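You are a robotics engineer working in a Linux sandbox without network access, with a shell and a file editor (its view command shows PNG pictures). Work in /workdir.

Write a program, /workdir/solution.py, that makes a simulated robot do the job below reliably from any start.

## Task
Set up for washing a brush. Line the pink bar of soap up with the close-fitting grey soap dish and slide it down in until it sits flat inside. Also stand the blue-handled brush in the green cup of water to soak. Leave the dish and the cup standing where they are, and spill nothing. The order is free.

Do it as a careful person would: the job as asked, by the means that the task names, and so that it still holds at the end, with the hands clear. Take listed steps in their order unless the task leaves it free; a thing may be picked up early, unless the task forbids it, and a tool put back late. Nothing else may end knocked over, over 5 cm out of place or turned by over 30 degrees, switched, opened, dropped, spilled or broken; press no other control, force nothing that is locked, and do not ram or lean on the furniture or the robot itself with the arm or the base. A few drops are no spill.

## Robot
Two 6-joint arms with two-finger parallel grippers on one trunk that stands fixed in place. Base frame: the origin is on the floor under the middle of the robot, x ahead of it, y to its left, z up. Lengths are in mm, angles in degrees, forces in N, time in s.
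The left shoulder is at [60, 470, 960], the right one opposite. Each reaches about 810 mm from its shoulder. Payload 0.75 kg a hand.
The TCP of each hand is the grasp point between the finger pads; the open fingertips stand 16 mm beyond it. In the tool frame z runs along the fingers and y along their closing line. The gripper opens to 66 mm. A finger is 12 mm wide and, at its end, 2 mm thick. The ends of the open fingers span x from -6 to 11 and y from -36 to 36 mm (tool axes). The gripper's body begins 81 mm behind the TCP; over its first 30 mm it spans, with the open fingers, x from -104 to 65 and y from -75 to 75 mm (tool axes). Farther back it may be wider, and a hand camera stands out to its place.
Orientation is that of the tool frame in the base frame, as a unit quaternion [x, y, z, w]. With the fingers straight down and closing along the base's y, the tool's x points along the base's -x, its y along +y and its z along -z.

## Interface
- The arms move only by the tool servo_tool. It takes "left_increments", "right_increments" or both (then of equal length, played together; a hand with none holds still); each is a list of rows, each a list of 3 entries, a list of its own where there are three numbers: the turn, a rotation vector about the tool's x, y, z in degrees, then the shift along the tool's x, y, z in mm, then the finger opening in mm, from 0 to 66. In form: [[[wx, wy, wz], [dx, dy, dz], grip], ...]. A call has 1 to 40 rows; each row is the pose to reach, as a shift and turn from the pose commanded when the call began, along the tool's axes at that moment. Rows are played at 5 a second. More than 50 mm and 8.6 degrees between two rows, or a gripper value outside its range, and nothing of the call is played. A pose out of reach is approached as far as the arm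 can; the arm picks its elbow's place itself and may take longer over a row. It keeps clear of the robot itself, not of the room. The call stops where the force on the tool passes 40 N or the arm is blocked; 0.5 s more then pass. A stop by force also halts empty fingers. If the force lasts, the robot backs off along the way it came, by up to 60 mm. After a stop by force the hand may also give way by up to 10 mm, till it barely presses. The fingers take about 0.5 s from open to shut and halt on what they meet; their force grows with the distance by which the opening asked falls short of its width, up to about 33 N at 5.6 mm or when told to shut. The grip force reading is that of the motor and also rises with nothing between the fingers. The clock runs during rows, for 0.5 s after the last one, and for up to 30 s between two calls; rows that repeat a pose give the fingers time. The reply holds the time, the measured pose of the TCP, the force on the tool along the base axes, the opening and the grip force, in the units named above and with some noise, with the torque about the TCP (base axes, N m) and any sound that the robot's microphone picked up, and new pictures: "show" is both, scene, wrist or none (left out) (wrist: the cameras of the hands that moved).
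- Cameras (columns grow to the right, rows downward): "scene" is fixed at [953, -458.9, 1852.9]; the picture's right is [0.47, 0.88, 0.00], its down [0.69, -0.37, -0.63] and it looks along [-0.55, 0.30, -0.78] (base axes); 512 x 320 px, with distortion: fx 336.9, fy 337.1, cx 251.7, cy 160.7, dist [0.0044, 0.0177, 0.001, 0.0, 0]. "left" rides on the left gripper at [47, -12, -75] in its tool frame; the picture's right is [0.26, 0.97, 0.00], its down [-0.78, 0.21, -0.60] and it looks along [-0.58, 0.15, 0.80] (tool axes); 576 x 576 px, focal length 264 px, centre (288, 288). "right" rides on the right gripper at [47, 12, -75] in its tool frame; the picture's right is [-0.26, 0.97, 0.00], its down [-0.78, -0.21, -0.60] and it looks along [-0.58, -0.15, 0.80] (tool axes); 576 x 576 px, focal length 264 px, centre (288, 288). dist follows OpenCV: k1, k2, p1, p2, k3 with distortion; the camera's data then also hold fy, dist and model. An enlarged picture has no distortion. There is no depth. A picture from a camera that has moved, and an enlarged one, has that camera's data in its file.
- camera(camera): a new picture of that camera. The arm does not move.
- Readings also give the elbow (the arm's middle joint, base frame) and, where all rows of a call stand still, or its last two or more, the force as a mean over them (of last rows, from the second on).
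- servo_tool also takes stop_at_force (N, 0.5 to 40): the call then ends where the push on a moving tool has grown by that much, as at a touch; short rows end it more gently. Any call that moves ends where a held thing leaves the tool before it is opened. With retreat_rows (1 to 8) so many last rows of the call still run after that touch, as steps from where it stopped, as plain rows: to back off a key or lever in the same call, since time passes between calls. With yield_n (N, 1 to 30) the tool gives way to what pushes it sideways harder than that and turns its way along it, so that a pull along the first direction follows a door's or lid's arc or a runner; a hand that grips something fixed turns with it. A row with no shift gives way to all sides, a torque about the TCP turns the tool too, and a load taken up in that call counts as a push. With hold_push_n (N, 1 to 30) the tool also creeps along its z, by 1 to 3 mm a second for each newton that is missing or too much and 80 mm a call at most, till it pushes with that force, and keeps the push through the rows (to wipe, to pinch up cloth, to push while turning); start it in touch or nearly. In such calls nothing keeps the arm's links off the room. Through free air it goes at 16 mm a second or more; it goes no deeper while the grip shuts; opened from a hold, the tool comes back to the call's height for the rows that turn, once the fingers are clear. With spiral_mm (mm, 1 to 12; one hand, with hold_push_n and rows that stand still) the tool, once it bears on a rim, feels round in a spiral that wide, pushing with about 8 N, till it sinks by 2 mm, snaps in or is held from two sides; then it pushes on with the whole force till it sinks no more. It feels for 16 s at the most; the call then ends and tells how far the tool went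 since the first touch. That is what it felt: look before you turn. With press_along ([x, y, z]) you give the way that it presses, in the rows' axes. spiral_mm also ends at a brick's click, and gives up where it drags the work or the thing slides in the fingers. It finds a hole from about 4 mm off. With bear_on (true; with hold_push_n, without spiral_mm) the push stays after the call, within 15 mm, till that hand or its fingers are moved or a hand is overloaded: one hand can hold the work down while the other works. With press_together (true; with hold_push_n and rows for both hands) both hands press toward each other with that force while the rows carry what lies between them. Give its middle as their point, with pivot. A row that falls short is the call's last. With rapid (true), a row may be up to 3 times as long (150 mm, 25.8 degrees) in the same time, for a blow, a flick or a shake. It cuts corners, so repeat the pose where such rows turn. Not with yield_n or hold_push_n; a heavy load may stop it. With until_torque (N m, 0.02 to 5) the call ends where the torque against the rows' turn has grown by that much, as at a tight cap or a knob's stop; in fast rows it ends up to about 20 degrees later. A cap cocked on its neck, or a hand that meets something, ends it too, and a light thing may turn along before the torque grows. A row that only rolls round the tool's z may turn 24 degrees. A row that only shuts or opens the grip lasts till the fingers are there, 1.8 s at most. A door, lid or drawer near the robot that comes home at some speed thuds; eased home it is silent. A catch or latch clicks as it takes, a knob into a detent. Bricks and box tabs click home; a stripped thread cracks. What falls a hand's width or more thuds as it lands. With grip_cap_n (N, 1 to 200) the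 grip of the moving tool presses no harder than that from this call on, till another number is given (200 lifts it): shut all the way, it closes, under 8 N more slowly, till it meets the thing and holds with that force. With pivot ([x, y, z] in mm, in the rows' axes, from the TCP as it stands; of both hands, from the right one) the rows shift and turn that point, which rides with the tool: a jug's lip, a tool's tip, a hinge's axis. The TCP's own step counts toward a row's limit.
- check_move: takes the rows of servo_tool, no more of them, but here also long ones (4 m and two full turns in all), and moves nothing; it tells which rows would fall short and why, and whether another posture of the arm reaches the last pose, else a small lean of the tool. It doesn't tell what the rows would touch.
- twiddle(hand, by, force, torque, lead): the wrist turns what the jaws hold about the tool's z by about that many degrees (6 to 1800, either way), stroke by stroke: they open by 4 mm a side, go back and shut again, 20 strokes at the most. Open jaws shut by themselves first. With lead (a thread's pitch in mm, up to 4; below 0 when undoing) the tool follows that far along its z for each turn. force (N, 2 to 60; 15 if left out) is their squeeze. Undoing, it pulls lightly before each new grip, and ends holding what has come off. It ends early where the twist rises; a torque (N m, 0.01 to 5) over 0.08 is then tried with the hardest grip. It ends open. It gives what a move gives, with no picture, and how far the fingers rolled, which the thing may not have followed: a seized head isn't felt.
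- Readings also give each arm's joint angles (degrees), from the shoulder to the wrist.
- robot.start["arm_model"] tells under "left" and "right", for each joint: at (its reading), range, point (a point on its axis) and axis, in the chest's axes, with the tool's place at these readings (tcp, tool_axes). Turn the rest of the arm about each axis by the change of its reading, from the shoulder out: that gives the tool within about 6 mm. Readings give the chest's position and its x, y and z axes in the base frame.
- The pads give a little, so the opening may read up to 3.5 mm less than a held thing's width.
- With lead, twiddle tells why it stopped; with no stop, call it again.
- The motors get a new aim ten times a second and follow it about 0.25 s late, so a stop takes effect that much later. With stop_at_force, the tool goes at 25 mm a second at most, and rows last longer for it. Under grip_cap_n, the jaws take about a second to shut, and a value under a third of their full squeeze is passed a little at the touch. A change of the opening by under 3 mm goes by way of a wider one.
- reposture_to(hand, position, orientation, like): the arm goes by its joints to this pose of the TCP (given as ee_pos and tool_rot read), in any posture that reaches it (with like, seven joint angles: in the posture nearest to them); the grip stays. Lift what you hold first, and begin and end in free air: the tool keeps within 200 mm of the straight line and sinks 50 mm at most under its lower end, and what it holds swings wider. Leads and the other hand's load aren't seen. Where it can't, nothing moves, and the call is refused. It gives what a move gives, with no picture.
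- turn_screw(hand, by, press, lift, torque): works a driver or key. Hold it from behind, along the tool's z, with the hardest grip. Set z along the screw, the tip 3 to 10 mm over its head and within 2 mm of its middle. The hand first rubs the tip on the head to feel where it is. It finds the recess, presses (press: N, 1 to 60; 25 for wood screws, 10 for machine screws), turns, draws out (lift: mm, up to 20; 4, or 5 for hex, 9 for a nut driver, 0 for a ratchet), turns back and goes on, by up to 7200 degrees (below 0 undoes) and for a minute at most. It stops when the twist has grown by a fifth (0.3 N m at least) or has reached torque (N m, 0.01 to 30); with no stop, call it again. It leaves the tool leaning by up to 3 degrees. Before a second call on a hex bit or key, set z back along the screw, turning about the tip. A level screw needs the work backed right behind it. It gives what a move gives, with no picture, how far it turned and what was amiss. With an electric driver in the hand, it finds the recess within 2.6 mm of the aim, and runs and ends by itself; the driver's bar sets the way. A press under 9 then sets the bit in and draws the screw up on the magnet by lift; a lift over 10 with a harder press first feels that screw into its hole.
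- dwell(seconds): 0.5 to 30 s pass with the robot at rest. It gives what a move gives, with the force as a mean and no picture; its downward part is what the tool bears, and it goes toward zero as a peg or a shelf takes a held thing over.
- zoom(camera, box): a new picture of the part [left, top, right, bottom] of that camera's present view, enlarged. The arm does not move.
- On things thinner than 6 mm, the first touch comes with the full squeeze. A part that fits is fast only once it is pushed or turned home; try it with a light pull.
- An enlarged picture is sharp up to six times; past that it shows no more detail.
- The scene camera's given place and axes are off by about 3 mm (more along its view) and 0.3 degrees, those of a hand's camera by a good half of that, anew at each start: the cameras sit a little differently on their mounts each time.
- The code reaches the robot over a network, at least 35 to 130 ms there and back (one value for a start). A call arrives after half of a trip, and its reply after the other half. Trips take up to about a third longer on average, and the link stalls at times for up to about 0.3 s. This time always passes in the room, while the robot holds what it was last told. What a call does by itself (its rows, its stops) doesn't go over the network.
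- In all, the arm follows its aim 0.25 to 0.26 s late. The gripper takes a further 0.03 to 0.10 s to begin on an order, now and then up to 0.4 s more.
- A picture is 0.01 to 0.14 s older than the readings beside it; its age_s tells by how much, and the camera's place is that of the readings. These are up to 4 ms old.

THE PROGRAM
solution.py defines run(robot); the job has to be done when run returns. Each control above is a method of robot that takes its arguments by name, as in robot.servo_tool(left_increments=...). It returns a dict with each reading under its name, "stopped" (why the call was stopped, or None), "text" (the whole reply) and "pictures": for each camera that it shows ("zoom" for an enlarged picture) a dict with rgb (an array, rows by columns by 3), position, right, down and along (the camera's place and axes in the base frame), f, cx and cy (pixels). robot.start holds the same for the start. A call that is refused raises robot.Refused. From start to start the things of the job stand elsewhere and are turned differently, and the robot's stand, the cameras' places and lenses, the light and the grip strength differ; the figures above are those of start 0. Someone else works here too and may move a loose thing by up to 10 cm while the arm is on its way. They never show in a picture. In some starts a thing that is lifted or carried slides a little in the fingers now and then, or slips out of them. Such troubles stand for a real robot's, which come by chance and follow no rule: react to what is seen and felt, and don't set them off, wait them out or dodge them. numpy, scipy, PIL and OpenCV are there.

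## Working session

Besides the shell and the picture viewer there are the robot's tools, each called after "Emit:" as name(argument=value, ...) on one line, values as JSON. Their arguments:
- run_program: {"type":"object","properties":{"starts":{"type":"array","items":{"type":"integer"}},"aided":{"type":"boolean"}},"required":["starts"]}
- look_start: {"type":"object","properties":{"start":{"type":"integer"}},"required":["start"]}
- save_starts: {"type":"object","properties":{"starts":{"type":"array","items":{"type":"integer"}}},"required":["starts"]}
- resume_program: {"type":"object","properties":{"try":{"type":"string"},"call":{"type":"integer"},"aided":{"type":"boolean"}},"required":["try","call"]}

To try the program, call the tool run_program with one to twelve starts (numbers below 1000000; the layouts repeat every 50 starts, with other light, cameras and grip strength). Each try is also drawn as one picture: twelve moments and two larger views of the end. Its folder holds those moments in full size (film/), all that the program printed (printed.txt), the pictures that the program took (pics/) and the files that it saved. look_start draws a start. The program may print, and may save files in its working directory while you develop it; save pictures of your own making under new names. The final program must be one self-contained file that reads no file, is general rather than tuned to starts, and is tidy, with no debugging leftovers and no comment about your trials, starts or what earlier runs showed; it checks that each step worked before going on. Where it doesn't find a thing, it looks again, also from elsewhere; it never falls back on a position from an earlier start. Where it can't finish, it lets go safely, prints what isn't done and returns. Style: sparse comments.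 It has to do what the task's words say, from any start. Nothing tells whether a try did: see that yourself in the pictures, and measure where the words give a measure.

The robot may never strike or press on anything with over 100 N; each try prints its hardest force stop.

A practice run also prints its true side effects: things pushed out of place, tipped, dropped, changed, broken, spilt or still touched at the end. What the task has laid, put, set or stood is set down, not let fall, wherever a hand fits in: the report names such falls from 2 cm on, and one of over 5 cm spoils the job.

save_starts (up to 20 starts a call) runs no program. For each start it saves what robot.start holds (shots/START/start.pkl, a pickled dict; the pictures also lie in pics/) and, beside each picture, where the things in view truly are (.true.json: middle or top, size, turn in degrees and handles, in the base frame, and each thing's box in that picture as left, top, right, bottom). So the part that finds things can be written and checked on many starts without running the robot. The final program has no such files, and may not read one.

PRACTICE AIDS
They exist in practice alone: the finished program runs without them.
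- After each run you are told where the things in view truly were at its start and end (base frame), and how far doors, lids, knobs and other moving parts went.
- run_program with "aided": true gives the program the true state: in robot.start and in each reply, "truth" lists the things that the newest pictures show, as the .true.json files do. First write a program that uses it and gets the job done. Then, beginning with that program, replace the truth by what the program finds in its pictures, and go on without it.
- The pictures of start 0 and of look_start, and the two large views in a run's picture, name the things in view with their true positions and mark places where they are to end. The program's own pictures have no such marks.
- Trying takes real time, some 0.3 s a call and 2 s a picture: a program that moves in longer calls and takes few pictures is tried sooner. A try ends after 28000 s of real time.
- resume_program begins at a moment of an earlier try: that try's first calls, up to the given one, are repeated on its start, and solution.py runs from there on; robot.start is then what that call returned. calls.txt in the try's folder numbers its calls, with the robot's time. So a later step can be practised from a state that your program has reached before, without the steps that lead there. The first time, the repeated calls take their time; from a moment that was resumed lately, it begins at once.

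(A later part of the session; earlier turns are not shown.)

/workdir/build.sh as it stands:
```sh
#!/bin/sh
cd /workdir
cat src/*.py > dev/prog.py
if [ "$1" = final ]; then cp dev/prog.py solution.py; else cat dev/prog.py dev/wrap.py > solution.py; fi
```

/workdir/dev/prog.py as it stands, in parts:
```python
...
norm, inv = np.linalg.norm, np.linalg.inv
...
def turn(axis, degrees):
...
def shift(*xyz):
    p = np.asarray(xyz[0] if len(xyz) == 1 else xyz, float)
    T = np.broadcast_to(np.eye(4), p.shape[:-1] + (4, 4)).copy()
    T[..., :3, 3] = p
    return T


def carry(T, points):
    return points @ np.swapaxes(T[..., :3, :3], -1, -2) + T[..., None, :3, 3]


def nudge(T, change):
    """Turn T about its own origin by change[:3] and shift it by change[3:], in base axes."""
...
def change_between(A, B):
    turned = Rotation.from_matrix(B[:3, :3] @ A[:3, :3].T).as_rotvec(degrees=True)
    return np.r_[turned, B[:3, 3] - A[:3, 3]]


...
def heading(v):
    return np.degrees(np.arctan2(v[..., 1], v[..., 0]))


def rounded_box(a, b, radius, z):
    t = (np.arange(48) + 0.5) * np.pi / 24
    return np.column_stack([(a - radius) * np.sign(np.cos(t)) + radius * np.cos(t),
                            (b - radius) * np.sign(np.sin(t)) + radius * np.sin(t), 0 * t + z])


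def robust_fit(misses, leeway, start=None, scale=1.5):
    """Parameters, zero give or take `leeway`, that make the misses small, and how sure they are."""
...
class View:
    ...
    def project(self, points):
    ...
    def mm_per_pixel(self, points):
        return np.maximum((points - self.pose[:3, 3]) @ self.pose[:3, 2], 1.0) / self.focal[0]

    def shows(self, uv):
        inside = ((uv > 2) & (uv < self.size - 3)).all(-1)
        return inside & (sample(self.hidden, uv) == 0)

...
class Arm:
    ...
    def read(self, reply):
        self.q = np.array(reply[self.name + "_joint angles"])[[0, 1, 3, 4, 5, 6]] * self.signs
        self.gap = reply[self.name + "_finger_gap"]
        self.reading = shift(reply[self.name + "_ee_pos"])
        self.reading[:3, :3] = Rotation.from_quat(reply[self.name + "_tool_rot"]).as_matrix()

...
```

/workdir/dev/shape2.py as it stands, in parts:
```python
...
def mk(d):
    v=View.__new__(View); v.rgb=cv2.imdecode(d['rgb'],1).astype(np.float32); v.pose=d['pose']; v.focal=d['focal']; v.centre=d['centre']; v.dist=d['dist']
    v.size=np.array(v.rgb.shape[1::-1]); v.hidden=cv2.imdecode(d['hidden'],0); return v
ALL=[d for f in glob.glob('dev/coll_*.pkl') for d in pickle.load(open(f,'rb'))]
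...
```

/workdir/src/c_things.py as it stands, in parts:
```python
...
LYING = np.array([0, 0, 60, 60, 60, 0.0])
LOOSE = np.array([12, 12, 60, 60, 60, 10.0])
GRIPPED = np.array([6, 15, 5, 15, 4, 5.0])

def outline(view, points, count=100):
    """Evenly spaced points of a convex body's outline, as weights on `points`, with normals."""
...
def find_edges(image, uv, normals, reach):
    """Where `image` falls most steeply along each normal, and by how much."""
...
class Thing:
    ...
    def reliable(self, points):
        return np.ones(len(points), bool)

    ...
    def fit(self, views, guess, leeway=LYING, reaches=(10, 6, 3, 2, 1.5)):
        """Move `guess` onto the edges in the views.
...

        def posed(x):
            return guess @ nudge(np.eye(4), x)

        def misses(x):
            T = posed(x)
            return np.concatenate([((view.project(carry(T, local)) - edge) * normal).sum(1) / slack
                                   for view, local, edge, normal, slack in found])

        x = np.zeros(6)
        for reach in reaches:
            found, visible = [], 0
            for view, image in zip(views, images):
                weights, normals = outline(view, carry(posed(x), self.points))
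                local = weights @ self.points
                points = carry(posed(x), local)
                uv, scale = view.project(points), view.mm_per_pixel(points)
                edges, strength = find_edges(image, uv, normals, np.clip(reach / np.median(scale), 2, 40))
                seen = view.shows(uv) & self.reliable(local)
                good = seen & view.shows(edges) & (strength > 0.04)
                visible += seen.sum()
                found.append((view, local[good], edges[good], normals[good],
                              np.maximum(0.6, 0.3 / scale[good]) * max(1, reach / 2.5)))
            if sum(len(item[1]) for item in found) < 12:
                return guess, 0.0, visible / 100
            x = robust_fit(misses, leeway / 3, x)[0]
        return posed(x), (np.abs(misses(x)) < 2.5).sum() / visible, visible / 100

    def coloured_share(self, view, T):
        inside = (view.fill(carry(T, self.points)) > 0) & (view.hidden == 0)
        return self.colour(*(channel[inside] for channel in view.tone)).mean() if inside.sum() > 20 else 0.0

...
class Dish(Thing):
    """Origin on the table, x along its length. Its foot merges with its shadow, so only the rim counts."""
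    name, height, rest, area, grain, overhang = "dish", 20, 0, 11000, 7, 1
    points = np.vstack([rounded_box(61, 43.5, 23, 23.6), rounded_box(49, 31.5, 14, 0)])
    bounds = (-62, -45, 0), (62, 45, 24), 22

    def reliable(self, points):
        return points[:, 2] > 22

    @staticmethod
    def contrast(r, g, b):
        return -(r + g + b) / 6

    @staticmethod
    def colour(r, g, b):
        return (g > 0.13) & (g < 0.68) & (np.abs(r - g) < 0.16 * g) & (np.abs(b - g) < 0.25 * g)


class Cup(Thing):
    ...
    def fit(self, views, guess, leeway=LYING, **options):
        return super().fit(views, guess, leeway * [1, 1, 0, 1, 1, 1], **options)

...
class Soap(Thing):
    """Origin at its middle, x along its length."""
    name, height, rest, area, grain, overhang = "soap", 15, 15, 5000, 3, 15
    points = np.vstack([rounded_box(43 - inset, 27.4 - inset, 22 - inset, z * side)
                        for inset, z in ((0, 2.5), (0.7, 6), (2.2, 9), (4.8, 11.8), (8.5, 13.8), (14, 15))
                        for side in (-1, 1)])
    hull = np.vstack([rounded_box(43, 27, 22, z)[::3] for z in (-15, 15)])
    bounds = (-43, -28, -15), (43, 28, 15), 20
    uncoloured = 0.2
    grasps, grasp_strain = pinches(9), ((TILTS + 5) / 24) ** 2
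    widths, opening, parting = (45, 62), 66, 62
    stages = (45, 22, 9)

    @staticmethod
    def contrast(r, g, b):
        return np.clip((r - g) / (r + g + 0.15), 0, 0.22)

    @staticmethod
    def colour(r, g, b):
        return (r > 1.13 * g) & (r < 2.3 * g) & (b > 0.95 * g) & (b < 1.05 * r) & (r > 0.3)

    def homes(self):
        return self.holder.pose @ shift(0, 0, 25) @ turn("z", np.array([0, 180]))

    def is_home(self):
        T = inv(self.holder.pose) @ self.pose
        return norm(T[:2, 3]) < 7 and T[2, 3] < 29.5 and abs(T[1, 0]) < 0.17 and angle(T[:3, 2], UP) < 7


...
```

View /workdir/v.png

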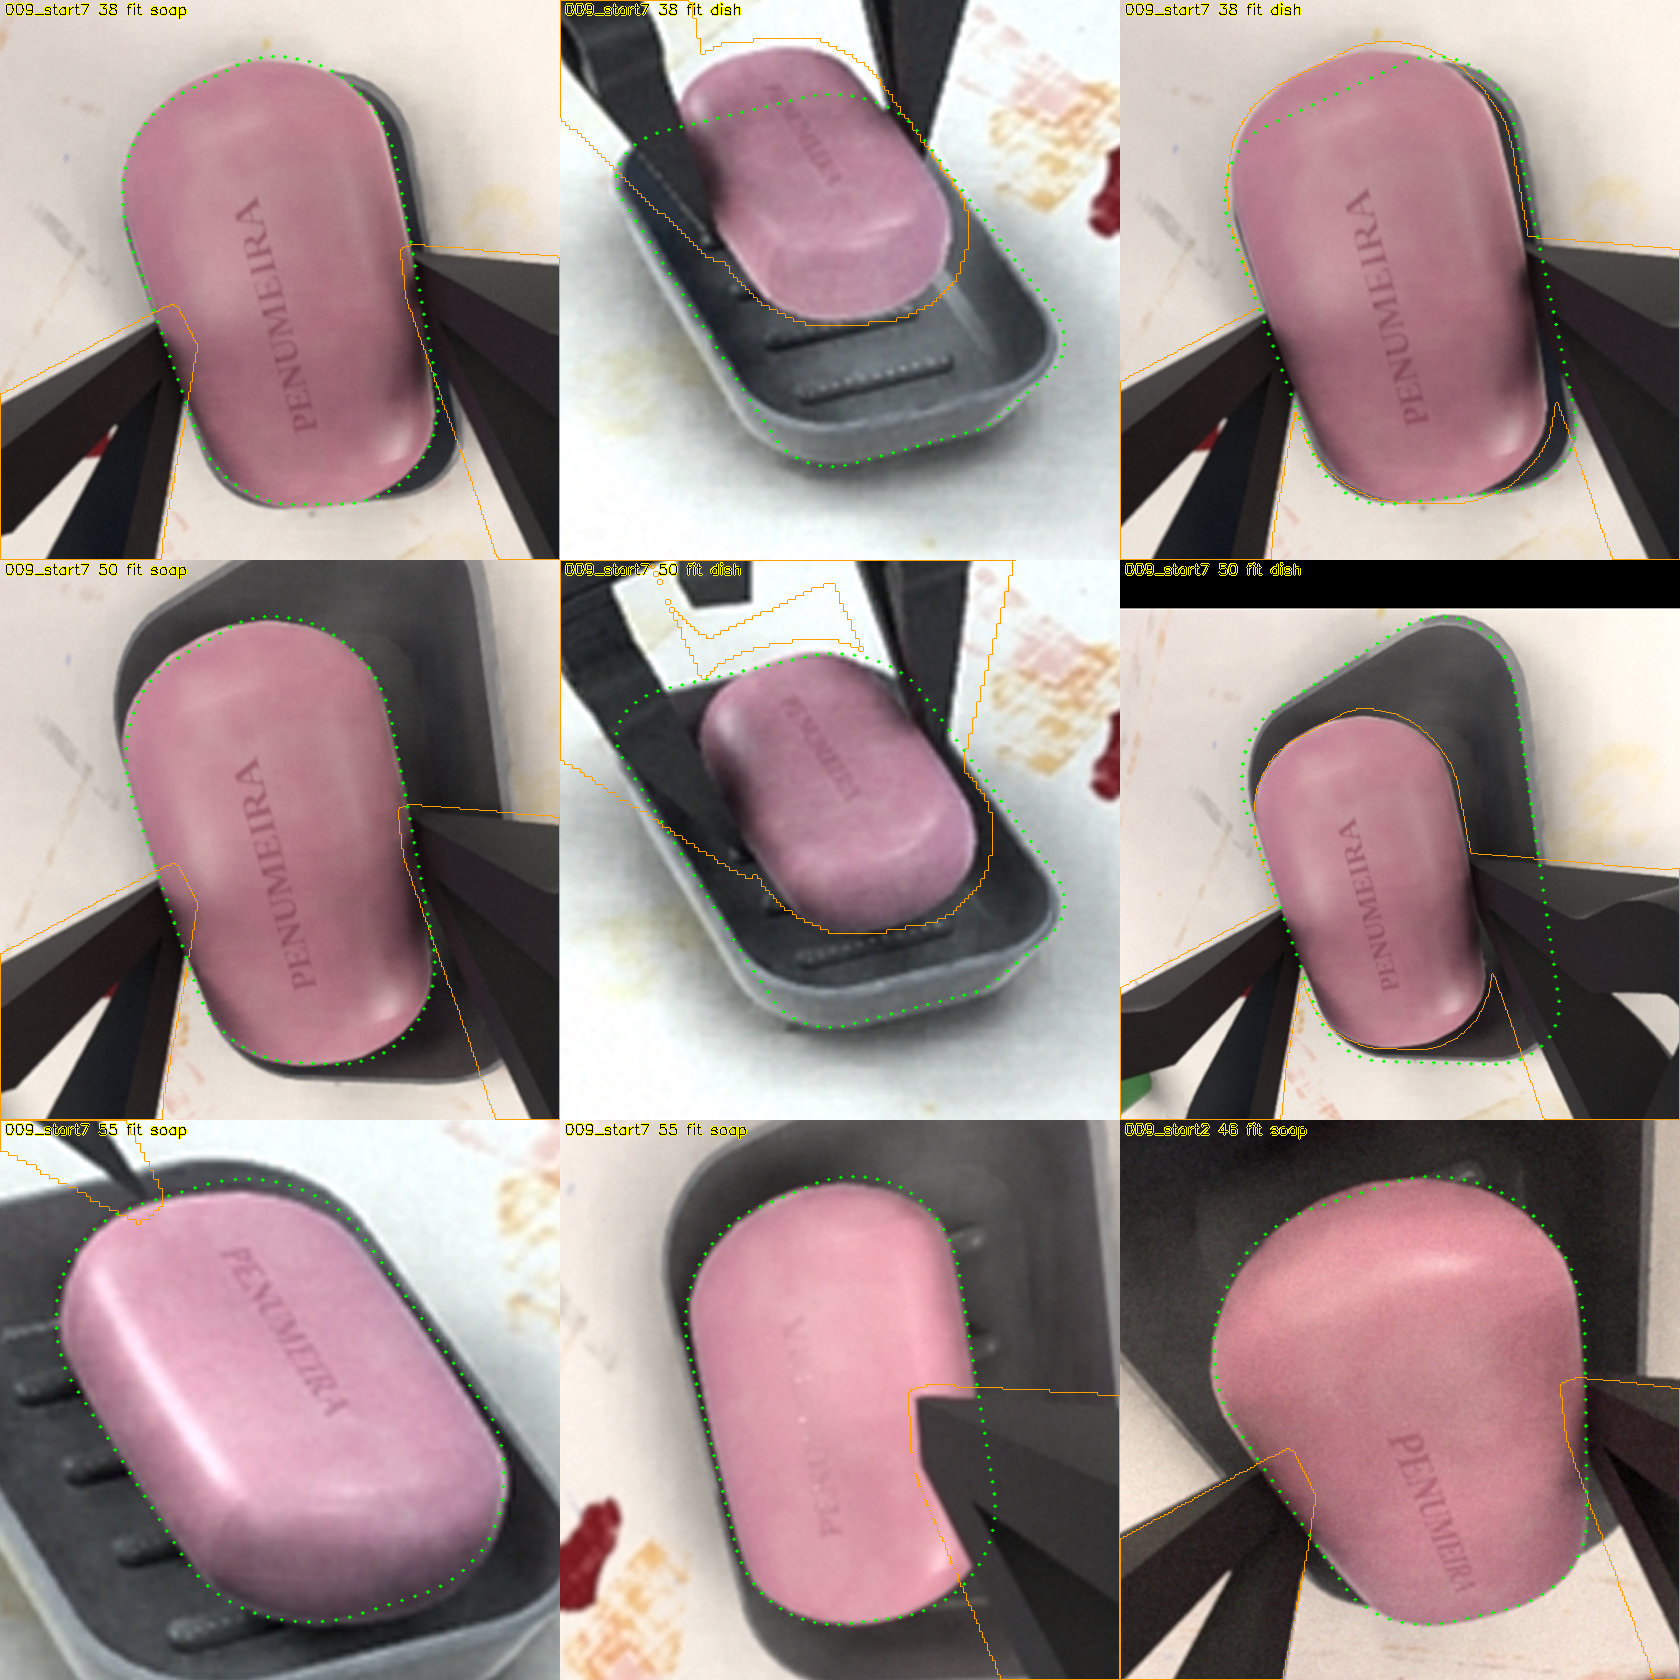

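```bash
cd /workdir; python - <<'E'
s=open('src/c_things.py').read()
old=s[s.index("        def posed(x):"):s.index("    def coloured_share")]
new='''        def posed(x):
            return guess @ nudge(np.eye(4), x[:6])

        def misses(x):
            T = posed(x)
            return np.concatenate([(((view.project(carry(T, local)) - edge) * normal).sum(1) + bleed) / slack
                                   for (view, local, edge, normal, slack), bleed in zip(found, x[6:])])

        x = np.zeros(6 + len(views))
        for reach in reaches:
            found, visible = [], 0
            for view, image in zip(views, images):
                weights, normals = outline(view, carry(posed(x), self.points))
                local = weights @ self.points
                points = carry(posed(x), local)
                uv, scale = view.project(points), view.mm_per_pixel(points)
                edges, strength = find_edges(image, uv, normals, np.clip(reach / np.median(scale), 2.5, 40))
                seen = view.shows(uv) & self.reliable(local)
                good = seen & view.shows(edges) & (strength > 0.03)
                visible += seen.sum()
                found.append((view, local[good], edges[good], normals[good],
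                              np.maximum(0.6, 0.4 / scale[good]) * max(1, reach / 2.5)))
            if sum(len(item[1]) for item in found) < 12:
                return guess, 0.0, visible / 100
            x = robust_fit(misses, np.r_[leeway / 6, [0.2] * len(views)], x)[0]
        self.bleed = x[6:]
        return posed(x), (np.abs(misses(x)) < 2.5).sum() / visible, visible / 100

'''
s=s.replace(old,new)
old=s[s.index("    points = np.vstack([rounded_box(43 - inset"):s.index("    hull = np.vstack([rounded_box(43, 27, 22")]
new='''    points = np.vstack([rounded_box(22 + 22 * r, 27.6 * r, 22 * r, z * side)
                        for r, z in ((1, 2), (0.97, 6), (0.9, 9.6), (0.8, 12.4), (0.66, 14.4), (0.45, 15.6))
                        for side in (-1, 1)])
'''
s=s.replace(old,new)
open('src/c_things.py','w').write(s)
E
./build.sh
cat > dev/s_c.py <<'E'
from shape2 import *
def sp(a,e): return np.sign(a)*np.abs(a)**e
t=(np.arange(48)+0.5)*np.pi/24; f=(np.arange(14)+0.5)*np.pi/14-np.pi/2
def m1(p):
    a,c,x0,e1,e2=p; e1/=10; e2/=10; b=27.6
    r=sp(np.cos(f),e1)[:,None]
    return np.stack([np.sign(np.cos(t))*x0+(a-x0)*r*sp(np.cos(t),e2), b*r*sp(np.sin(t),e2), c*sp(np.sin(f),e1)[:,None]+0*t],-1).reshape(-1,3)
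th=Soap(); th.points=m1([44.1,16,21.7,7.1,9.3])
D=[(mk(d),d) for d in ALL if d['name']=='soap' and d['kind']=='fit' and d['n']>15]
C={'ratio':lambda r,g,b:np.clip((r-g)/(r+g+0.15),0,0.22),'lin':lambda r,g,b:np.clip(r-g,0,0.3)*0.7,'half':lambda r,g,b:np.clip((r-g)/(r+g+1.0)*2,0,0.25),
 'lin2':lambda r,g,b:np.clip(r-0.75*g-0.25*b,0,0.3)*0.7}
for name,c in C.items():
    th.contrast=c; out={}
    for v,d in D:
        T=d['T'].copy(); w=v.size[0]==576
        if abs(T[2,3]-875)<0.01: kind='table'; lee=LYING
        elif d['nv']==1 and w: continue
        else:
            kind='dish'; lee=LYING; T=shift(*T[:2,3],884)@turn('z',heading(T[:3,0]))
        T2,s,vis=th.fit([v],T,lee,reaches=(5,3,2,2))
        if s>0.3: out.setdefault((kind,'wrist' if w else 'scene'),[]).append([th.bleed[0],s])
    print(name,{k:(len(a),np.mean(a,0).round(2).tolist(),np.std(a,0).round(2).tolist()) for k,a in out.items()})
E
python dev/s_c.py
```

```text
ratio {('table', 'wrist'): (48, [-0.16, 0.99], [0.42, 0.03]), ('table', 'scene'): (48, [-0.18, 0.96], [0.36, 0.04]), ('dish', 'scene'): (14, [0.69, 0.96], [0.36, 0.02]), ('dish', 'wrist'): (11, [1.09, 0.91], [0.3, 0.07])}
lin {('table', 'wrist'): (48, [-0.02, 0.99], [0.42, 0.03]), ('table', 'scene'): (48, [-0.09, 0.97], [0.49, 0.05]), ('dish', 'scene'): (14, [-0.2, 0.76], [0.35, 0.04]), ('dish', 'wrist'): (11, [0.24, 1.0], [0.65, 0.01])}
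half {('table', 'wrist'): (48, [-0.11, 0.99], [0.42, 0.02]), ('table', 'scene'): (48, [-0.17, 0.97], [0.43, 0.04]), ('dish', 'scene'): (14, [0.33, 0.97], [0.38, 0.03]), ('dish', 'wrist'): (11, [0.78, 0.96], [0.47, 0.04])}
lin2 {('table', 'wrist'): (48, [-0.03, 0.98], [0.41, 0.04]), ('table', 'scene'): (48, [-0.1, 0.96], [0.47, 0.06]), ('dish', 'scene'): (14, [-0.24, 0.73], [0.33, 0.04]), ('dish', 'wrist'): (11, [0.22, 1.0], [0.63, 0.01])}
```

```bash
cd /workdir; python - <<'E'
s=open('src/c_things.py').read()
old=s[s.index("    points = np.vstack([rounded_box(22 + 22"):s.index("    hull = np.vstack([rounded_box(43, 27, 22")]
new='''    points = np.vstack([rounded_box(21.7 + 22.4 * r, 22.4 * r, 21.2 * r, z * side) * [1, 1.232, 1]
                        for r, z in ((1, 3), (0.96, 7.2), (0.89, 10.2), (0.78, 12.5), (0.64, 14.3), (0.45, 15.4))
                        for side in (-1, 1)])
'''
s=s.replace(old,new)
s=s.replace("return np.clip((r - g) / (r + g + 0.15), 0, 0.22)","return np.clip(2 * (r - g) / (r + g + 1), 0, 0.25)")
s=s.replace("GRIPPED = np.array([6, 15, 5, 15, 4, 5.0])","GRIPPED = np.array([2, 25, 6, 25, 5, 10.0])")
s=s.replace("rounded_box(61, 43.5, 23, 23.6)","rounded_box(61, 43.8, 22, 23.6)")
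open('src/c_things.py','w').write(s)
E
./build.sh
cat > dev/s_d.py <<'E'
from shape2 import *
import itertools
th=Soap()
D=[d for d in ALL if d['kind']=='fit' and d['n']>15]
for (run,n,name),grp in itertools.groupby(D,key=lambda d:(d['run'],d['n'],d['name'])):
    grp=list(grp); V=[mk(d) for d in grp]; T=grp[0]['T']
    if name=='soap':
        if len(V)==1 and V[0].size[0]==576: continue
        z=875 if abs(T[2,3]-875)<0.01 else 884
        if z==875 and n%3: continue
        T=shift(*T[:2,3],z)@turn('z',heading(T[:3,0])); T1,s1,_=th.fit(V,T); T2,s,vis=th.fit(V,T1,LOOSE)
        print(run[9:],n,name,len(V),z,round(s1,2),round(s,2),change_between(np.eye(4),inv(T1)@T2),th.bleed)
    if name=='dish':
        d=Dish(); T2,s,vis=d.fit(V,T); print('      ',run[9:],n,name,len(V),round(s,2),round(vis,2),change_between(np.eye(4),inv(T)@T2)[2:5],d.bleed)
E
python dev/s_d.py > o.txt; grep soap o.txt; grep dish o.txt
```

```text
start6 55 soap 2 884 0.92 0.99 [-4.36 -0.03  0.01  0.44 -0.28  1.78] [ 0.28 -0.17]
start6 62 soap 1 884 1.0 1.0 [-2.38  0.82  0.07  0.35 -0.04  0.48] [0.12]
start6 69 soap 2 884 0.91 0.99 [-2.65 -0.08 -0.07  0.24 -0.2   1.87] [0.03 0.15]
start6 73 soap 2 884 0.92 0.98 [-3.   -0.01 -0.19  0.5  -0.2   1.73] [-0.12  0.22]
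start7 18 soap 2 875 1.0 1.0 [-2.74  1.21  0.28  0.37  0.37 -1.4 ] [-0.42 -0.5 ]
start7 55 soap 2 884 0.98 1.0 [ 2.35  0.28 -0.23 -0.15  0.25  0.91] [0.03 0.17]
start7 62 soap 1 884 1.0 1.0 [ 3.97  0.08 -0.79 -0.76  0.5   0.87] [0.16]
start7 69 soap 2 884 0.98 1.0 [ 4.36  0.68 -0.32 -0.    0.09  0.73] [-0.06  0.27]
start7 73 soap 2 884 0.98 1.0 [ 4.14  0.34 -0.25  0.06 -0.02  0.44] [0.02 0.23]
start9 21 soap 2 875 0.97 0.99 [-2.94 -0.85 -0.1  -0.01  0.08 -0.32] [ 0.45 -0.24]
start9 24 soap 2 875 0.97 1.0 [-2.44 -0.66  0.03  0.01  0.06 -0.47] [ 0.26 -0.21]
start9 27 soap 2 875 0.99 0.97 [-4.55 -0.69  0.12  0.02  0.24  0.23] [ 0.28 -0.09]
start9 37 soap 1 884 0.0 0.0 [ 0.  0.  0. -0. -0.  0.] [ 0.28 -0.09]
start9 61 soap 1 884 0.0 0.0 [0. 0. 0. 0. 0. 0.] [ 0.28 -0.09]
start9 72 soap 2 875 1.0 0.99 [ 2.3  -0.03 -0.21  0.02 -0.13 -0.34] [ 0.32 -0.25]
start9 75 soap 2 875 0.98 0.99 [ 3.25  0.12 -0.36  0.01 -0.07 -0.09] [ 0.24 -0.12]
start12 21 soap 2 875 1.0 0.99 [ 1.27  1.8   0.15  0.11 -0.02 -0.16] [-0.27 -0.49]
start12 31 soap 1 884 0.0 0.0 [ 0.  0.  0. -0.  0.  0.] [-0.27 -0.49]
start2 52 soap 2 884 0.88 0.97 [-3.27  1.31 -0.08 -0.24  0.21  2.03] [0.41 0.67]
start2 58 soap 1 884 0.93 0.96 [-4.38  1.73 -0.7   1.39  0.43  1.57] [0.34]
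start2 64 soap 2 884 0.92 0.97 [-3.74  0.69  0.03 -0.06  0.08  1.58] [1.01 0.55]
start2 69 soap 2 884 0.89 0.98 [-4.32  0.94 -0.38 -0.21  0.28  1.86] [0.84 0.43]
start2 72 soap 2 884 0.9 0.98 [-3.51  0.6  -0.05 -0.23  0.28  1.78] [0.77 0.52]
start2 75 soap 2 884 0.88 0.97 [-2.17  0.66 -0.59 -0.23  0.18  1.14] [0.41 0.36]
start3 43 soap 1 884 0.0 0.0 [ 0.  0.  0.  0. -0.  0.] [0.41 0.36]
start5 21 soap 2 875 0.99 0.98 [-3.33  0.09  0.15  0.02  0.09 -0.16] [ 0.12 -0.15]
start5 24 soap 2 875 0.99 0.99 [-4.38  0.21  0.1   0.01  0.12  0.02] [ 0.01 -0.08]
start5 27 soap 2 875 0.97 0.99 [-4.51  0.22 -0.01  0.01  0.16  0.16] [ 0.24 -0.07]
start5 36 soap 1 884 0.0 0.0 [ 0.  0. -0.  0.  0.  0.] [ 0.24 -0.07]
start5 42 soap 2 875 0.98 0.98 [-3.96  0.84  0.08  0.01  0.07  0.27] [-0.14 -0.2 ]
start5 48 soap 2 875 0.98 0.98 [-3.34  0.27  0.02  0.02  0.08 -0.08] [ 0.01 -0.18]
       start6 39 dish 2 0.77 0.81 [-0.23 -0.35 -0.19] [-0.53 -0.32]
       start6 43 dish 2 0.82 0.87 [ 0.18 -0.11 -0.11] [-0.43 -0.38]
       start6 48 dish 2 0.77 1.09 [-0.46 -0.05 -0.09] [-0.57 -0.6 ]
       start7 38 dish 2 0.66 0.9 [-0.66 -0.09  0.66] [-0.8  -0.45]
       start7 44 dish 2 0.79 0.81 [ 0.2  -0.07  0.05] [-0.36 -0.44]
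       start7 47 dish 2 0.77 0.82 [ 0.1  -0.03 -0.06] [-0.31 -0.4 ]
       start7 50 dish 2 0.73 1.01 [-0.2  -0.22  0.03] [-0.76 -0.95]
       start12 60 dish 2 0.83 1.17 [ 0.25 -0.04 -0.34] [-0.68  0.03]
       start12 63 dish 2 0.81 1.08 [ 0.16 -0.13 -0.21] [-1.07 -0.16]
       start12 69 dish 2 0.75 1.1 [ 0.67 -0.18 -0.01] [-0.98 -0.07]
       start2 34 dish 2 0.87 0.99 [-0.7   0.19  0.96] [-0.32  0.4 ]
       start2 37 dish 2 0.9 0.97 [-0.04  0.16 -0.03] [-0.38 -0.21]
       start2 43 dish 2 0.85 1.0 [ 0.2   0.02 -0.11] [-0.6  -0.09]
       start2 46 dish 2 0.9 1.03 [0.13 0.09 0.02] [-0.38 -0.2 ]
       start3 70 dish 2 0.74 0.72 [ 0.71 -0.05  0.25] [ 0.18 -0.28]
       start5 64 dish 2 0.96 0.91 [-0.56 -0.04 -0.26] [-0.44  0.16]
       start5 70 dish 2 0.91 0.97 [-1.57  0.04 -0.39] [-0.48  0.28]
       start5 74 dish 2 0.89 1.08 [ 0.46 -0.34 -0.28] [-0.58 -0.03]
```

```bash
cd /workdir; for s in 3 5 9 12; do echo == $s; awk '/GRASP/{p=1} p' runs/009_start$s/printed.txt | grep -v "fit brush\|detect dish\|detect cup\|fit cup\|detect brush\|HOME. brush" | sed 's/ lag .* q / q /; s/located //; s/mount.*at/at/' | cut -c1-150 | head -32; done
```

```text
== 3
#13 GRASP soap right tilt -30 at [ 435.1 -228.8  875.0] yaw 5.7 pitch -0.0 roll 0.0 0.0s
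   #15 t13.5 follow right miss [ 0.0 -0.3  0.1  0.7  0.3  2.2] q [  41.0    2.9  109.9  -24.6   44.4 -130.6] F 12 gap 66.1
   #16 hand right True err [ 2.4  0.8 -3.2 -2.5 -5.9 -1.0] at [ 422.7 -235.4  967.2] 2.1s
   #17 fit soap v2 sup 0.91 vis 2.00 [ 435.6 -228.9  875.0] yaw 6.0 pitch -0.0 roll 0.0 d [ 0.0  0.0  0.3  0.5 -0.2  0.0]
   #18 t16.5 follow right miss [ 0.4 -0.1 -0.2 -0.5 -0.3 -0.0] q [  41.6    7.1  113.2  -29.2   37.8 -128.3] F 7 gap 66.1
   #19 hand right True err [ 2.7  0.6 -3.2 -2.9 -7.2 -1.1] at [ 424.2 -231.6  925.8] 1.8s
   #20 fit soap v2 sup 0.88 vis 1.89 [ 435.9 -229.1  875.0] yaw 6.1 pitch -0.0 roll 0.0 d [ 0.0  0.0  0.1  0.2 -0.2  0.0]
   #21 t18.9 follow right miss [ 0.1  0.1 -0.3  0.1 -0.2 -1.3] q [  41.7    8.9  113.5  -30.7   36.6 -126.6] F 6 gap 66.1
   #22 t20.5 follow right miss [ 0.1  0.1 -0.2 -0.2  0.3  1.7] q [  41.8    8.6  113.3  -30.4   36.9 -127.0] F 7 gap 66.1
   #23 t22.1 follow right miss [-0.2 -0.1  0.1  0.0 -0.3 -0.1] q [  41.8    8.9  113.4  -30.8   36.8 -126.9] F 4 gap 66.1
   #24 hand right True err [ 2.6  0.6 -3.3 -2.8 -7.3 -1.1] at [ 425.5 -230.6  913.8] 1.6s
   #25 fit soap v2 sup 0.88 vis 1.86 [ 435.9 -229.1  875.0] yaw 6.2 pitch -0.0 roll 0.0 d [ 0.0  0.0  0.0 -0.0 -0.0  0.0]
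   #26 t25.1 follow right miss [-0.2 -0.1 -0.2  0.7  0.5  0.9] q [  41.8   12.5  115.6  -35.5   31.9 -121.2] F 7 gap 66.1
   #27 hand right True err [ 2.7  0.5 -3.2 -3.3 -8.0 -1.1] at [ 425.6 -230.5  881.8] 1.9s
   #28 fit soap v2 sup 0.73 vis 1.72 [ 436.0 -229.0  875.0] yaw 6.2 pitch -0.0 roll 0.0 d [0.0 0.0 0.0 0.1 0.1 0.0]
   #29 grip right 0 gap 53.8 force 28.3
   #30 t30.1 follow right miss [-0.2  0.4  0.1 -0.8 -0.8 -1.2] q [  41.7    7.5  111.9  -28.6   39.3 -129.7] F 11 gap 53.8
   #31 t31.4 follow right miss [ 0.0 -0.0 -0.1  0.1 -0.4 -0.5] q [  41.7    7.5  112.0  -28.9   39.0 -129.3] F 16 gap 53.8
#31 PICKED soap gap 53.8
   #32 hand right True err [ 2.8  0.6 -3.1 -2.8 -7.3 -1.8] at [ 426.4 -230.3  928.3] 1.6s
   #33 fit soap v1 sup 0.68 vis 0.80 [ 436.3 -227.8  922.3] yaw 6.9 pitch -0.3 roll -7.1 d [-7.2 -0.5  0.6 -0.2  0.9  0.5]
   #33 inhand [ -5.7  -1.4 -10.3] yaw -179.3 pitch 29.8 roll -5.9
   #34 fit dish v1 sup 0.84 vis 0.56 [520.4  -9.1 860.0] yaw 82.4 pitch -0.0 roll 0.0 d [ 0.0  0.0  0.0 -0.0  0.0  0.0]
   STOPPED 35 stopped in row 8 (right hand): the held thing left the tool; the commanded pose is now the measured one
Trying again: it slipped out.
   #36 grip right 44 gap 43.7 force 0.0
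   #38 t44.0 follow right miss [-0.1 -0.5  0.7  0.3 -0.4  2.6] q [  0.0 -19.5  90.0  -0.1 109.1  -0.8] F 15 gap 43.7
   #40 grip right 66 gap 65.7 force 0.0
   #41 fit dish v1 sup 0.84 vis 0.56 [520.4  -9.1 860.0] yaw 82.4 pitch -0.0 roll 0.0 d [ 0.0  0.0 -0.0  0.0  0.0  0.0]
   #43 fit soap v1 sup 0.00 vis 1.00 [520.4  -9.1 885.0] yaw 82.4 pitch -0.0 roll 0.0 d [ 0.0  0.0  0.0  0.0 -0.0  0.0]
   #43 fit soap v1 sup 0.00 vis 1.00 [520.4  -9.1 885.0] yaw -97.6 pitch -0.0 roll 0.0 d [ 0.0  0.0  0.0 -0.0  0.0  0.0]
#43 HOME? soap False [-227.9   54.3   62.3] yaw -75.4 pitch -0.3 roll -7.1
== 5
#13 GRASP soap right tilt 15 at [ 420.0 -212.0  875.0] yaw 1.6 pitch -0.0 roll 0.0 0.0s
   #14 t10.5 follow right miss [-0.1 -0.1  0.1  1.5  0.3  1.9] q [ 39.8  10.4  95.2 -10.4  62.9  42.0] F 16 gap 66.0
   #15 hand right True err [-1.4 -1.3 -1.9 -1.3 -0.6  0.5] at [ 418.9 -212.3  971.0] 2.5s
   #16 fit soap v2 sup 0.88 vis 1.99 [ 420.2 -212.0  875.0] yaw 1.2 pitch -0.0 roll 0.0 d [ 0.0  0.0 -0.4  0.2  0.0  0.0]
   #17 t13.7 follow right miss [ 0.2 -0.3 -0.1 -0.1  1.3  1.1] q [ 38.9  12.8 100.1  -8.4  55.1  40.1] F 6 gap 66.0
   #18 t15.2 follow right miss [ 0.0  0.5  0.1 -1.5 -1.4 -0.4] q [ 38.6  12.8 100.2  -7.9  55.5  39.3] F 6 gap 66.0
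   #19 t16.6 follow right miss [ 0.2 -0.0 -0.1 -0.2  0.2 -0.9] q [ 38.7  12.9 100.2  -8.2  55.0  39.8] F 11 gap 66.0
   #20 hand right True err [-1.4 -0.9 -1.5 -1.6 -0.4  0.7] at [ 418.4 -211.6  927.9] 2.3s
   #21 fit soap v2 sup 0.82 vis 1.86 [ 420.0 -211.9  875.0] yaw 1.1 pitch -0.0 roll 0.0 d [ 0.0  0.0 -0.1 -0.2  0.1  0.0]
   #22 t19.1 follow right miss [-0.1 -0.3 -0.3 -0.7  0.2  0.7] q [ 39.1  13.6 101.7  -9.4  52.7  41.7] F 7 gap 66.0
   #23 hand right True err [-1.2 -1.1 -1.4 -1.6 -0.7  0.5] at [ 418.1 -212.0  917.1] 1.7s
   #24 fit soap v2 sup 0.80 vis 1.82 [ 419.9 -212.1  875.0] yaw 1.4 pitch -0.0 roll 0.0 d [ 0.0  0.0  0.3 -0.1 -0.2  0.0]
   #25 t22.2 follow right miss [ 0.0 -0.1  0.3  1.2  1.4  0.6] q [ 38.9  16.9 103.6  -9.7  47.6  41.8] F 7 gap 66.0
   #26 hand right True err [-1.1 -0.8 -1.3 -1.3 -0.9  4.0] at [ 420.2 -211.0  887.7] 2.5s
   #27 fit soap v2 sup 0.67 vis 1.53 [ 419.8 -211.9  875.0] yaw 1.1 pitch -0.0 roll 0.0 d [ 0.0  0.0 -0.3 -0.1  0.2  0.0]
   #28 grip right 0 gap 53.5 force 26.7
   STOPPED 29 stopped in row 9 (right hand): the held thing left the tool; the commanded pose is now the measured one
Trying again: it slipped out.
   #30 grip right 44 gap 44.2 force 0.0
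   #31 t33.8 follow right miss [-0.3  0.0  0.5 -0.2  1.1 -1.3] q [  0.5 -19.6  90.9  -0.3 108.7  -0.2] F 10 gap 44.2
   #33 grip right 66 gap 66.0 force 0.1
   #34 fit dish v1 sup 0.90 vis 0.68 [454.8 -33.2 860.0] yaw 55.5 pitch -0.0 roll 0.0 d [ 0.0  0.0 -0.2  0.1  0.0  0.0]
   #36 fit soap v1 sup 0.00 vis 1.00 [454.8 -33.2 885.0] yaw 55.6 pitch -0.0 roll 0.0 d [ 0.0  0.0 -0.0  0.0  0.0  0.0]
   #36 fit soap v1 sup 0.00 vis 1.00 [454.8 -33.2 885.0] yaw -124.4 pitch -0.0 roll 0.0 d [0.0 0.0 0.0 0.0 0.0 0.0]
#36 HOME? soap False [-167.1  -72.2   15.0] yaw -54.4 pitch -0.0 roll 0.0
   #38 detect soap [(0.91, [420.0, -216.0], 2)]
#39 GRASP soap right tilt 15 at [ 419.7 -215.5  875.0] yaw 1.9 pitch -0.0 roll 0.0 0.0s
   #40 t41.6 follow right miss [0.1 0.1 0.1 1.6 0.8 1.1] q [38.6 10.3 96.2 -8.3 61.5 38.8] F 14 gap 66.0
   #41 hand right True err [-1.3 -1.1 -1.9 -1.2 -1.3  0.9] at [ 420.2 -215.2  966.6] 2.0s
   #42 fit soap v2 sup 0.86 vis 1.96 [ 420.0 -215.6  875.0] yaw 1.7 pitch -0.0 roll 0.0 d [ 0.0  0.0 -0.2  0.3 -0.1  0.0]
   #43 t44.5 follow right miss [ 0.1 -0.3 -0.1  0.1  0.6  1.6] q [ 38.6  12.3 100.7  -8.7  54.7  39.6] F 8 gap 66.0
   #44 t45.9 follow right miss [-0.0  0.4 -0.1 -2.1 -0.6 -0.5] q [ 38.5  12.3 101.0  -8.1  55.0  39.2] F 6 gap 66.0
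== 9
#12 GRASP soap right tilt -5 at [ 454.0 -352.4  875.0] yaw 163.3 pitch -0.0 roll 0.0 0.1s
   #14 t11.4 follow right miss [-0.0 -0.6  0.2  1.5 -0.6  1.8] q [  18.3    8.5   97.0   -3.4   69.8 -144.1] F 12 gap 66.0
   #15 hand right True err [ 1.7 -1.3 -1.4 -3.6 -2.5  3.4] at [ 447.7 -354.3  972.3] 1.8s
   #16 fit soap v2 sup 0.81 vis 2.00 [ 453.5 -353.1  875.0] yaw 163.2 pitch -0.0 roll 0.0 d [ 0.0  0.0 -0.0  0.3  0.7  0.0]
   #17 t14.6 follow right miss [-0.1  0.4 -0.3 -1.1  0.1 -0.9] q [  19.0   13.2   99.6   -4.2   65.3 -143.8] F 8 gap 66.0
   #18 t16.0 follow right miss [ 0.1  0.1 -0.1 -1.3  0.4  0.4] q [  19.1   12.9   99.9   -4.4   64.9 -143.8] F 14 gap 66.0
   #19 t17.6 follow right miss [-0.1 -0.1  0.2  0.5  0.6 -0.0] q [  19.1   13.1   99.6   -4.6   64.9 -144.0] F 17 gap 66.0
   #20 hand right True err [ 1.8 -1.3 -1.4 -3.4 -2.8  3.1] at [ 450.0 -351.5  926.8] 1.5s
   #21 fit soap v2 sup 0.71 vis 1.84 [ 453.6 -353.3  875.0] yaw 163.7 pitch -0.0 roll 0.0 d [ 0.0  0.0  0.4 -0.2  0.2  0.0]
   #22 t20.0 follow right miss [ 0.3  0.0 -0.2  0.5  0.1  0.2] q [  18.9   14.0  100.6   -4.2   63.1 -144.3] F 7 gap 66.0
   #23 hand right True err [ 1.6 -2.1 -1.5 -4.1 -2.2  2.5] at [ 449.2 -351.4  914.8] 1.9s
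   #24 fit soap v2 sup 0.77 vis 1.81 [ 453.4 -353.3  875.0] yaw 163.7 pitch -0.0 roll 0.0 d [0.0 0.0 0.1 0.1 0.0 0.0]
   #25 t23.0 follow right miss [ 0.1  0.1 -0.1 -0.3  0.5  0.1] q [  18.8   17.2  102.9   -4.2   58.3 -144.3] F 7 gap 66.0
   #26 hand right True err [ 1.5 -1.4 -1.6 -2.5 -2.1  4.5] at [ 450.5 -351.5  884.2] 1.5s
   #27 fit soap v2 sup 0.66 vis 1.55 [ 453.8 -353.3  875.0] yaw 163.4 pitch -0.0 roll 0.0 d [ 0.0  0.0 -0.3 -0.3 -0.1  0.0]
   #28 grip right 0 gap 53.7 force 23.0
   STOPPED 29 stopped in row 9 (right hand): the held thing left the tool; the commanded pose is now the measured one
Trying again: it slipped out.
   #30 grip right 44 gap 43.8 force 0.1
   #32 t37.3 follow right miss [ 0.0  0.3 -0.1  0.9  1.5 -2.3] q [  0.3 -19.2  90.8   0.0 108.8   0.3] F 10 gap 43.8
   #34 grip right 66 gap 65.8 force 0.1
   #35 fit dish v1 sup 1.00 vis 0.54 [ 425.4 -149.6  860.0] yaw 11.1 pitch -0.0 roll 0.0 d [ 0.0  0.0 -0.0  0.0  0.0  0.0]
   #37 fit soap v1 sup 0.00 vis 1.00 [ 425.4 -149.6  885.0] yaw 11.1 pitch -0.0 roll 0.0 d [0.0 0.0 0.0 0.0 0.0 0.0]
   #37 fit soap v1 sup 0.00 vis 1.00 [ 425.4 -149.6  885.0] yaw -168.9 pitch -0.0 roll 0.0 d [ 0.0  0.0  0.0 -0.0 -0.0  0.0]
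#37 HOME? soap False [ -11.5 -205.3   15.0] yaw 152.3 pitch -0.0 roll 0.0
   #39 detect soap [(0.69, [455.0, -350.0], -16)]
#40 GRASP soap right tilt -5 at [ 454.7 -350.3  875.0] yaw -16.0 pitch -0.0 roll 0.0 0.0s
   #41 t44.9 follow right miss [ 0.2 -0.1 -0.2  0.6  0.5  1.1] q [15.9 17.6 85.1  1.7 83.3 30.3] F 17 gap 65.8
   #42 hand right True err [ 2.0 -0.8 -1.3 -4.4 -2.3  2.2] at [ 457.6 -351.3  965.9] 3.0s
   #43 fit soap v2 sup 0.79 vis 2.00 [ 454.6 -350.1  875.0] yaw -17.2 pitch -0.0 roll 0.0 d [ 0.0  0.0 -1.2 -0.2  0.2  0.0]
   #44 t48.0 follow right miss [-0.0  0.1 -0.1 -0.2 -0.2 -0.7] q [16.3 19.7 89.6  0.9 76.4 32.1] F 8 gap 65.8
   #45 hand right True err [ 2.0 -0.7 -1.4 -4.2 -1.7  2.0] at [ 458.8 -350.9  926.2] 1.8s
== 12
#17 GRASP soap right tilt -20 at [ 459.6 -191.2  875.0] yaw 15.3 pitch -0.0 roll 0.0 0.0s
   #19 t15.4 follow right miss [-0.0 -0.2  0.3  0.6  0.5  0.9] q [  38.5   13.4   92.6   -9.5   55.6 -153.1] F 13 gap 66.0
   #20 hand right True err [-1.6 -2.9  0.7  2.8 -1.3  2.2] at [ 455.0 -194.2  969.9] 1.7s
   #21 fit soap v2 sup 0.95 vis 1.95 [ 459.7 -191.3  875.0] yaw 15.5 pitch -0.0 roll 0.0 d [ 0.0  0.0  0.2  0.1 -0.2  0.0]
   #22 t18.5 follow right miss [-0.3 -0.0  0.0 -1.6 -0.3 -1.2] q [  37.7   16.5   96.5   -6.5   50.2 -153.5] F 6 gap 66.0
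   #23 t19.9 follow right miss [ 0.3  0.4 -0.1  0.5  0.1 -0.4] q [  37.2   16.6   96.1   -5.4   50.4 -154.2] F 15 gap 66.0
   #24 hand right True err [-1.5 -2.7  0.9  2.6 -1.3  1.2] at [ 452.1 -193.5  925.4] 1.7s
   #25 fit soap v2 sup 0.00 vis 1.87 [ 459.7 -191.3  875.0] yaw 15.5 pitch -0.0 roll 0.0 d [ 0.0  0.0 -0.0  0.0 -0.0  0.0]
Trying again: the soap is not where it was.
   #27 t29.1 follow right miss [ 0.0 -0.5  0.0 -0.6  0.2  1.0] q [  0.1 -19.8  90.7   0.0 108.7   0.0] F 8 gap 66.0
   #29 fit dish v1 sup 0.66 vis 1.00 [502.3 -75.8 860.0] yaw -0.4 pitch -0.0 roll 0.0 d [ 0.0  0.0 -0.7 -0.1  0.4  0.0]
   #31 fit soap v1 sup 0.00 vis 1.00 [502.3 -75.8 885.0] yaw -0.4 pitch -0.0 roll 0.0 d [ 0.0  0.0  0.0 -0.0  0.0  0.0]
   #31 fit soap v1 sup 0.00 vis 1.00 [502.3 -75.8 885.0] yaw 179.6 pitch -0.0 roll 0.0 d [0.0 0.0 0.0 0.0 0.0 0.0]
#31 HOME? soap False [ -41.8 -115.8   15.0] yaw 15.9 pitch -0.0 roll 0.0
   #33 detect soap [(0.98, [512.0, -220.0], 22)]
#34 GRASP soap right tilt 15 at [ 512.2 -219.9  875.0] yaw 21.9 pitch -0.0 roll 0.0 0.0s
   #35 t35.4 follow right miss [ 0.3  0.2 -0.3 -0.4  1.4  0.1] q [29.1 23.2 76.5  0.9 67.1  8.4] F 17 gap 66.0
   #36 hand right True err [-2.5 -2.0  0.2  0.8 -2.7 -0.2] at [ 508.9 -220.4  967.3] 2.6s
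   #37 fit soap v2 sup 0.89 vis 1.94 [ 512.5 -219.9  875.0] yaw 22.3 pitch -0.0 roll 0.0 d [ 0.0  0.0  0.4  0.2 -0.1  0.0]
   #38 t38.6 follow right miss [-0.3  0.2 -0.1 -0.7  0.5 -1.7] q [28.9 24.9 81.8  1.3 59.3  6.7] F 6 gap 66.0
   #39 t40.1 follow right miss [ 0.0  0.1  0.2 -0.9 -0.3 -2.2] q [28.7 24.7 82.3  1.6 58.8  6.2] F 10 gap 66.0
   #40 t41.5 follow right miss [ 0.0 -0.3 -0.2  0.4 -0.5  4.4] q [28.7 24.3 81.7  1.4 59.4  6.6] F 8 gap 66.0
   #41 t43.1 follow right miss [ 0.0 -0.1  0.2 -0.2  0.6  2.1] q [28.8 24.5 81.7  1.7 59.3  6.3] F 5 gap 66.0
   #42 hand right True err [-2.3 -1.9  0.6  0.8 -2.6 -0.1] at [ 511.1 -219.6  930.8] 1.6s
   #43 fit soap v2 sup 0.82 vis 1.68 [ 512.4 -220.0  875.0] yaw 22.7 pitch -0.0 roll 0.0 d [ 0.0  0.0  0.4 -0.1 -0.1  0.0]
   #44 t45.5 follow right miss [ 0.3 -0.1  0.2  0.1  0.9  0.6] q [28.8 25.3 83.2  1.6 57.0  6.2] F 8 gap 66.0
   #45 hand right True err [-2.3 -1.9  0.8  1.1 -2.1 -0.0] at [ 511.7 -219.1  917.3] 1.7s
   #46 fit soap v2 sup 0.79 vis 1.60 [ 512.5 -220.0  875.0] yaw 22.9 pitch -0.0 roll 0.0 d [ 0.0  0.0  0.3  0.1 -0.0  0.0]
   #47 t48.6 follow right miss [-0.1 -0.0  0.0  0.2 -0.1 -0.2] q [28.8 27.7 86.1  1.4 51.9  6.1] F 7 gap 66.0
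   #48 hand right True err [-2.1 -1.8  1.5  1.5 -3.0  2.9] at [ 511.9 -221.4  886.3] 2.2s
   #49 fit soap v2 sup 0.70 vis 1.45 [ 512.8 -220.3  875.0] yaw 24.6 pitch -0.0 roll 0.0 d [ 0.0  0.0  1.7  0.2 -0.4  0.0]
   #50 grip right 0 gap 53.9 force 24.7
```

```bash
cd /workdir; grep -h "STOPPED\|Trying\|PICKED\|RELEASED\|HOME. soap True" runs/009_start{9,3,5,6,12}/printed.txt | cut -c1-110 | head -70; sed -n '28,31p;52,56p' runs/009_start9/calls.txt | cut -c1-400
```

```text
   STOPPED 29 stopped in row 9 (right hand): the held thing left the tool; the commanded pose is now the measu
Trying again: it slipped out.
   STOPPED 54 stopped in row 9 (right hand): the held thing left the tool; the commanded pose is now the measu
Trying again: it slipped out.
#81 PICKED soap gap 53.7
#97 RELEASED
#99 HOME? soap True [ 0.2 -0.6 27.0] yaw -3.8 pitch 1.0 roll 1.0
#122 PICKED soap gap 53.9
#143 RELEASED
#145 HOME? soap True [ 0.7  3.2 29.5] yaw 179.3 pitch 2.9 roll 3.4
   STOPPED 171 stopped in row 10 (right hand): the held thing left the tool; the commanded pose is now the mea
Trying again: it slipped out.
   STOPPED 199 stopped in row 10 (right hand): the held thing left the tool; the commanded pose is now the mea
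Trying again: it slipped out.
#227 PICKED soap gap 53.9
#248 RELEASED
#250 HOME? soap True [ 0.6  2.3 29.4] yaw -179.9 pitch 3.0 roll 2.8
#280 PICKED soap gap 53.5
#304 RELEASED
#306 HOME? soap True [-0.1 -2.1 27.0] yaw -0.9 pitch -0.7 roll 0.2
#31 PICKED soap gap 53.8
   STOPPED 35 stopped in row 8 (right hand): the held thing left the tool; the commanded pose is now the measu
Trying again: it slipped out.
#61 PICKED soap gap 53.5
#91 RELEASED
   STOPPED 123 stopped in row 10 (right hand): the held thing left the tool; the commanded pose is now the mea
Trying again: it slipped out.
#167 PICKED soap gap 52.9
#199 RELEASED
#201 HOME? soap True [-2.6 -0.1 27.5] yaw 176.4 pitch 3.8 roll -0.6
#229 PICKED soap gap 53.6
#265 RELEASED
   STOPPED 292 stopped in row 8 (right hand): the held thing left the tool; the commanded pose is now the meas
Trying again: it slipped out.
#324 PICKED soap gap 53.3
#340 RELEASED
#373 PICKED soap gap 53.3
#405 RELEASED
   STOPPED 29 stopped in row 9 (right hand): the held thing left the tool; the commanded pose is now the measu
Trying again: it slipped out.
#58 PICKED soap gap 53.2
#77 RELEASED
#79 HOME? soap True [-0.5  0.6 27.1] yaw -2.8 pitch -3.3 roll 4.0
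   STOPPED 108 stopped in row 10 (right hand): the held thing left the tool; the commanded pose is now the mea
Trying again: it slipped out.
   STOPPED 137 stopped in row 4 (right hand): the held thing left the tool; the commanded pose is now the meas
Trying again: it slipped out.
#170 PICKED soap gap 53.2
#191 RELEASED
#193 HOME? soap True [-1.2  0.4 27.5] yaw -1.8 pitch -3.5 roll 4.2
#222 PICKED soap gap 54.0
#245 RELEASED
#247 HOME? soap True [-0.7  1.4 27.4] yaw 178.3 pitch 2.9 roll -4.1
   STOPPED 273 stopped in row 10 (right hand): the held thing left the tool; the commanded pose is now the mea
Trying again: it slipped out.
   STOPPED 315 stopped in row 10 (right hand): the held thing left the tool; the commanded pose is now the mea
Trying again: it slipped out.
#32 PICKED soap gap 54.0
#53 RELEASED
#55 HOME? soap True [ 0.7  3.3 27.1] yaw 2.4 pitch 4.2 roll -0.3
#87 PICKED soap gap 53.8
#110 RELEASED
#112 HOME? soap True [ 3.7  4.3 27.7] yaw 2.7 pitch 5.0 roll 4.5
Trying again: the fingers missed it.
Trying again: the fingers missed it.
Trying again: the fingers missed it.
Trying again: the fingers missed it.
Trying again: the fingers missed it.
Trying again: the fingers missed it.
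Trying again: the soap is not where it was.
28 25.6 s servo_tool
29 27.9 s servo_tool
30 30.1 s servo_tool
31 33.7 s servo_tool
52 54.8 s zoom
53 56.6 s servo_tool
54 59.3 s servo_tool
55 61.2 s servo_tool
56 65.3 s servo_tool
```

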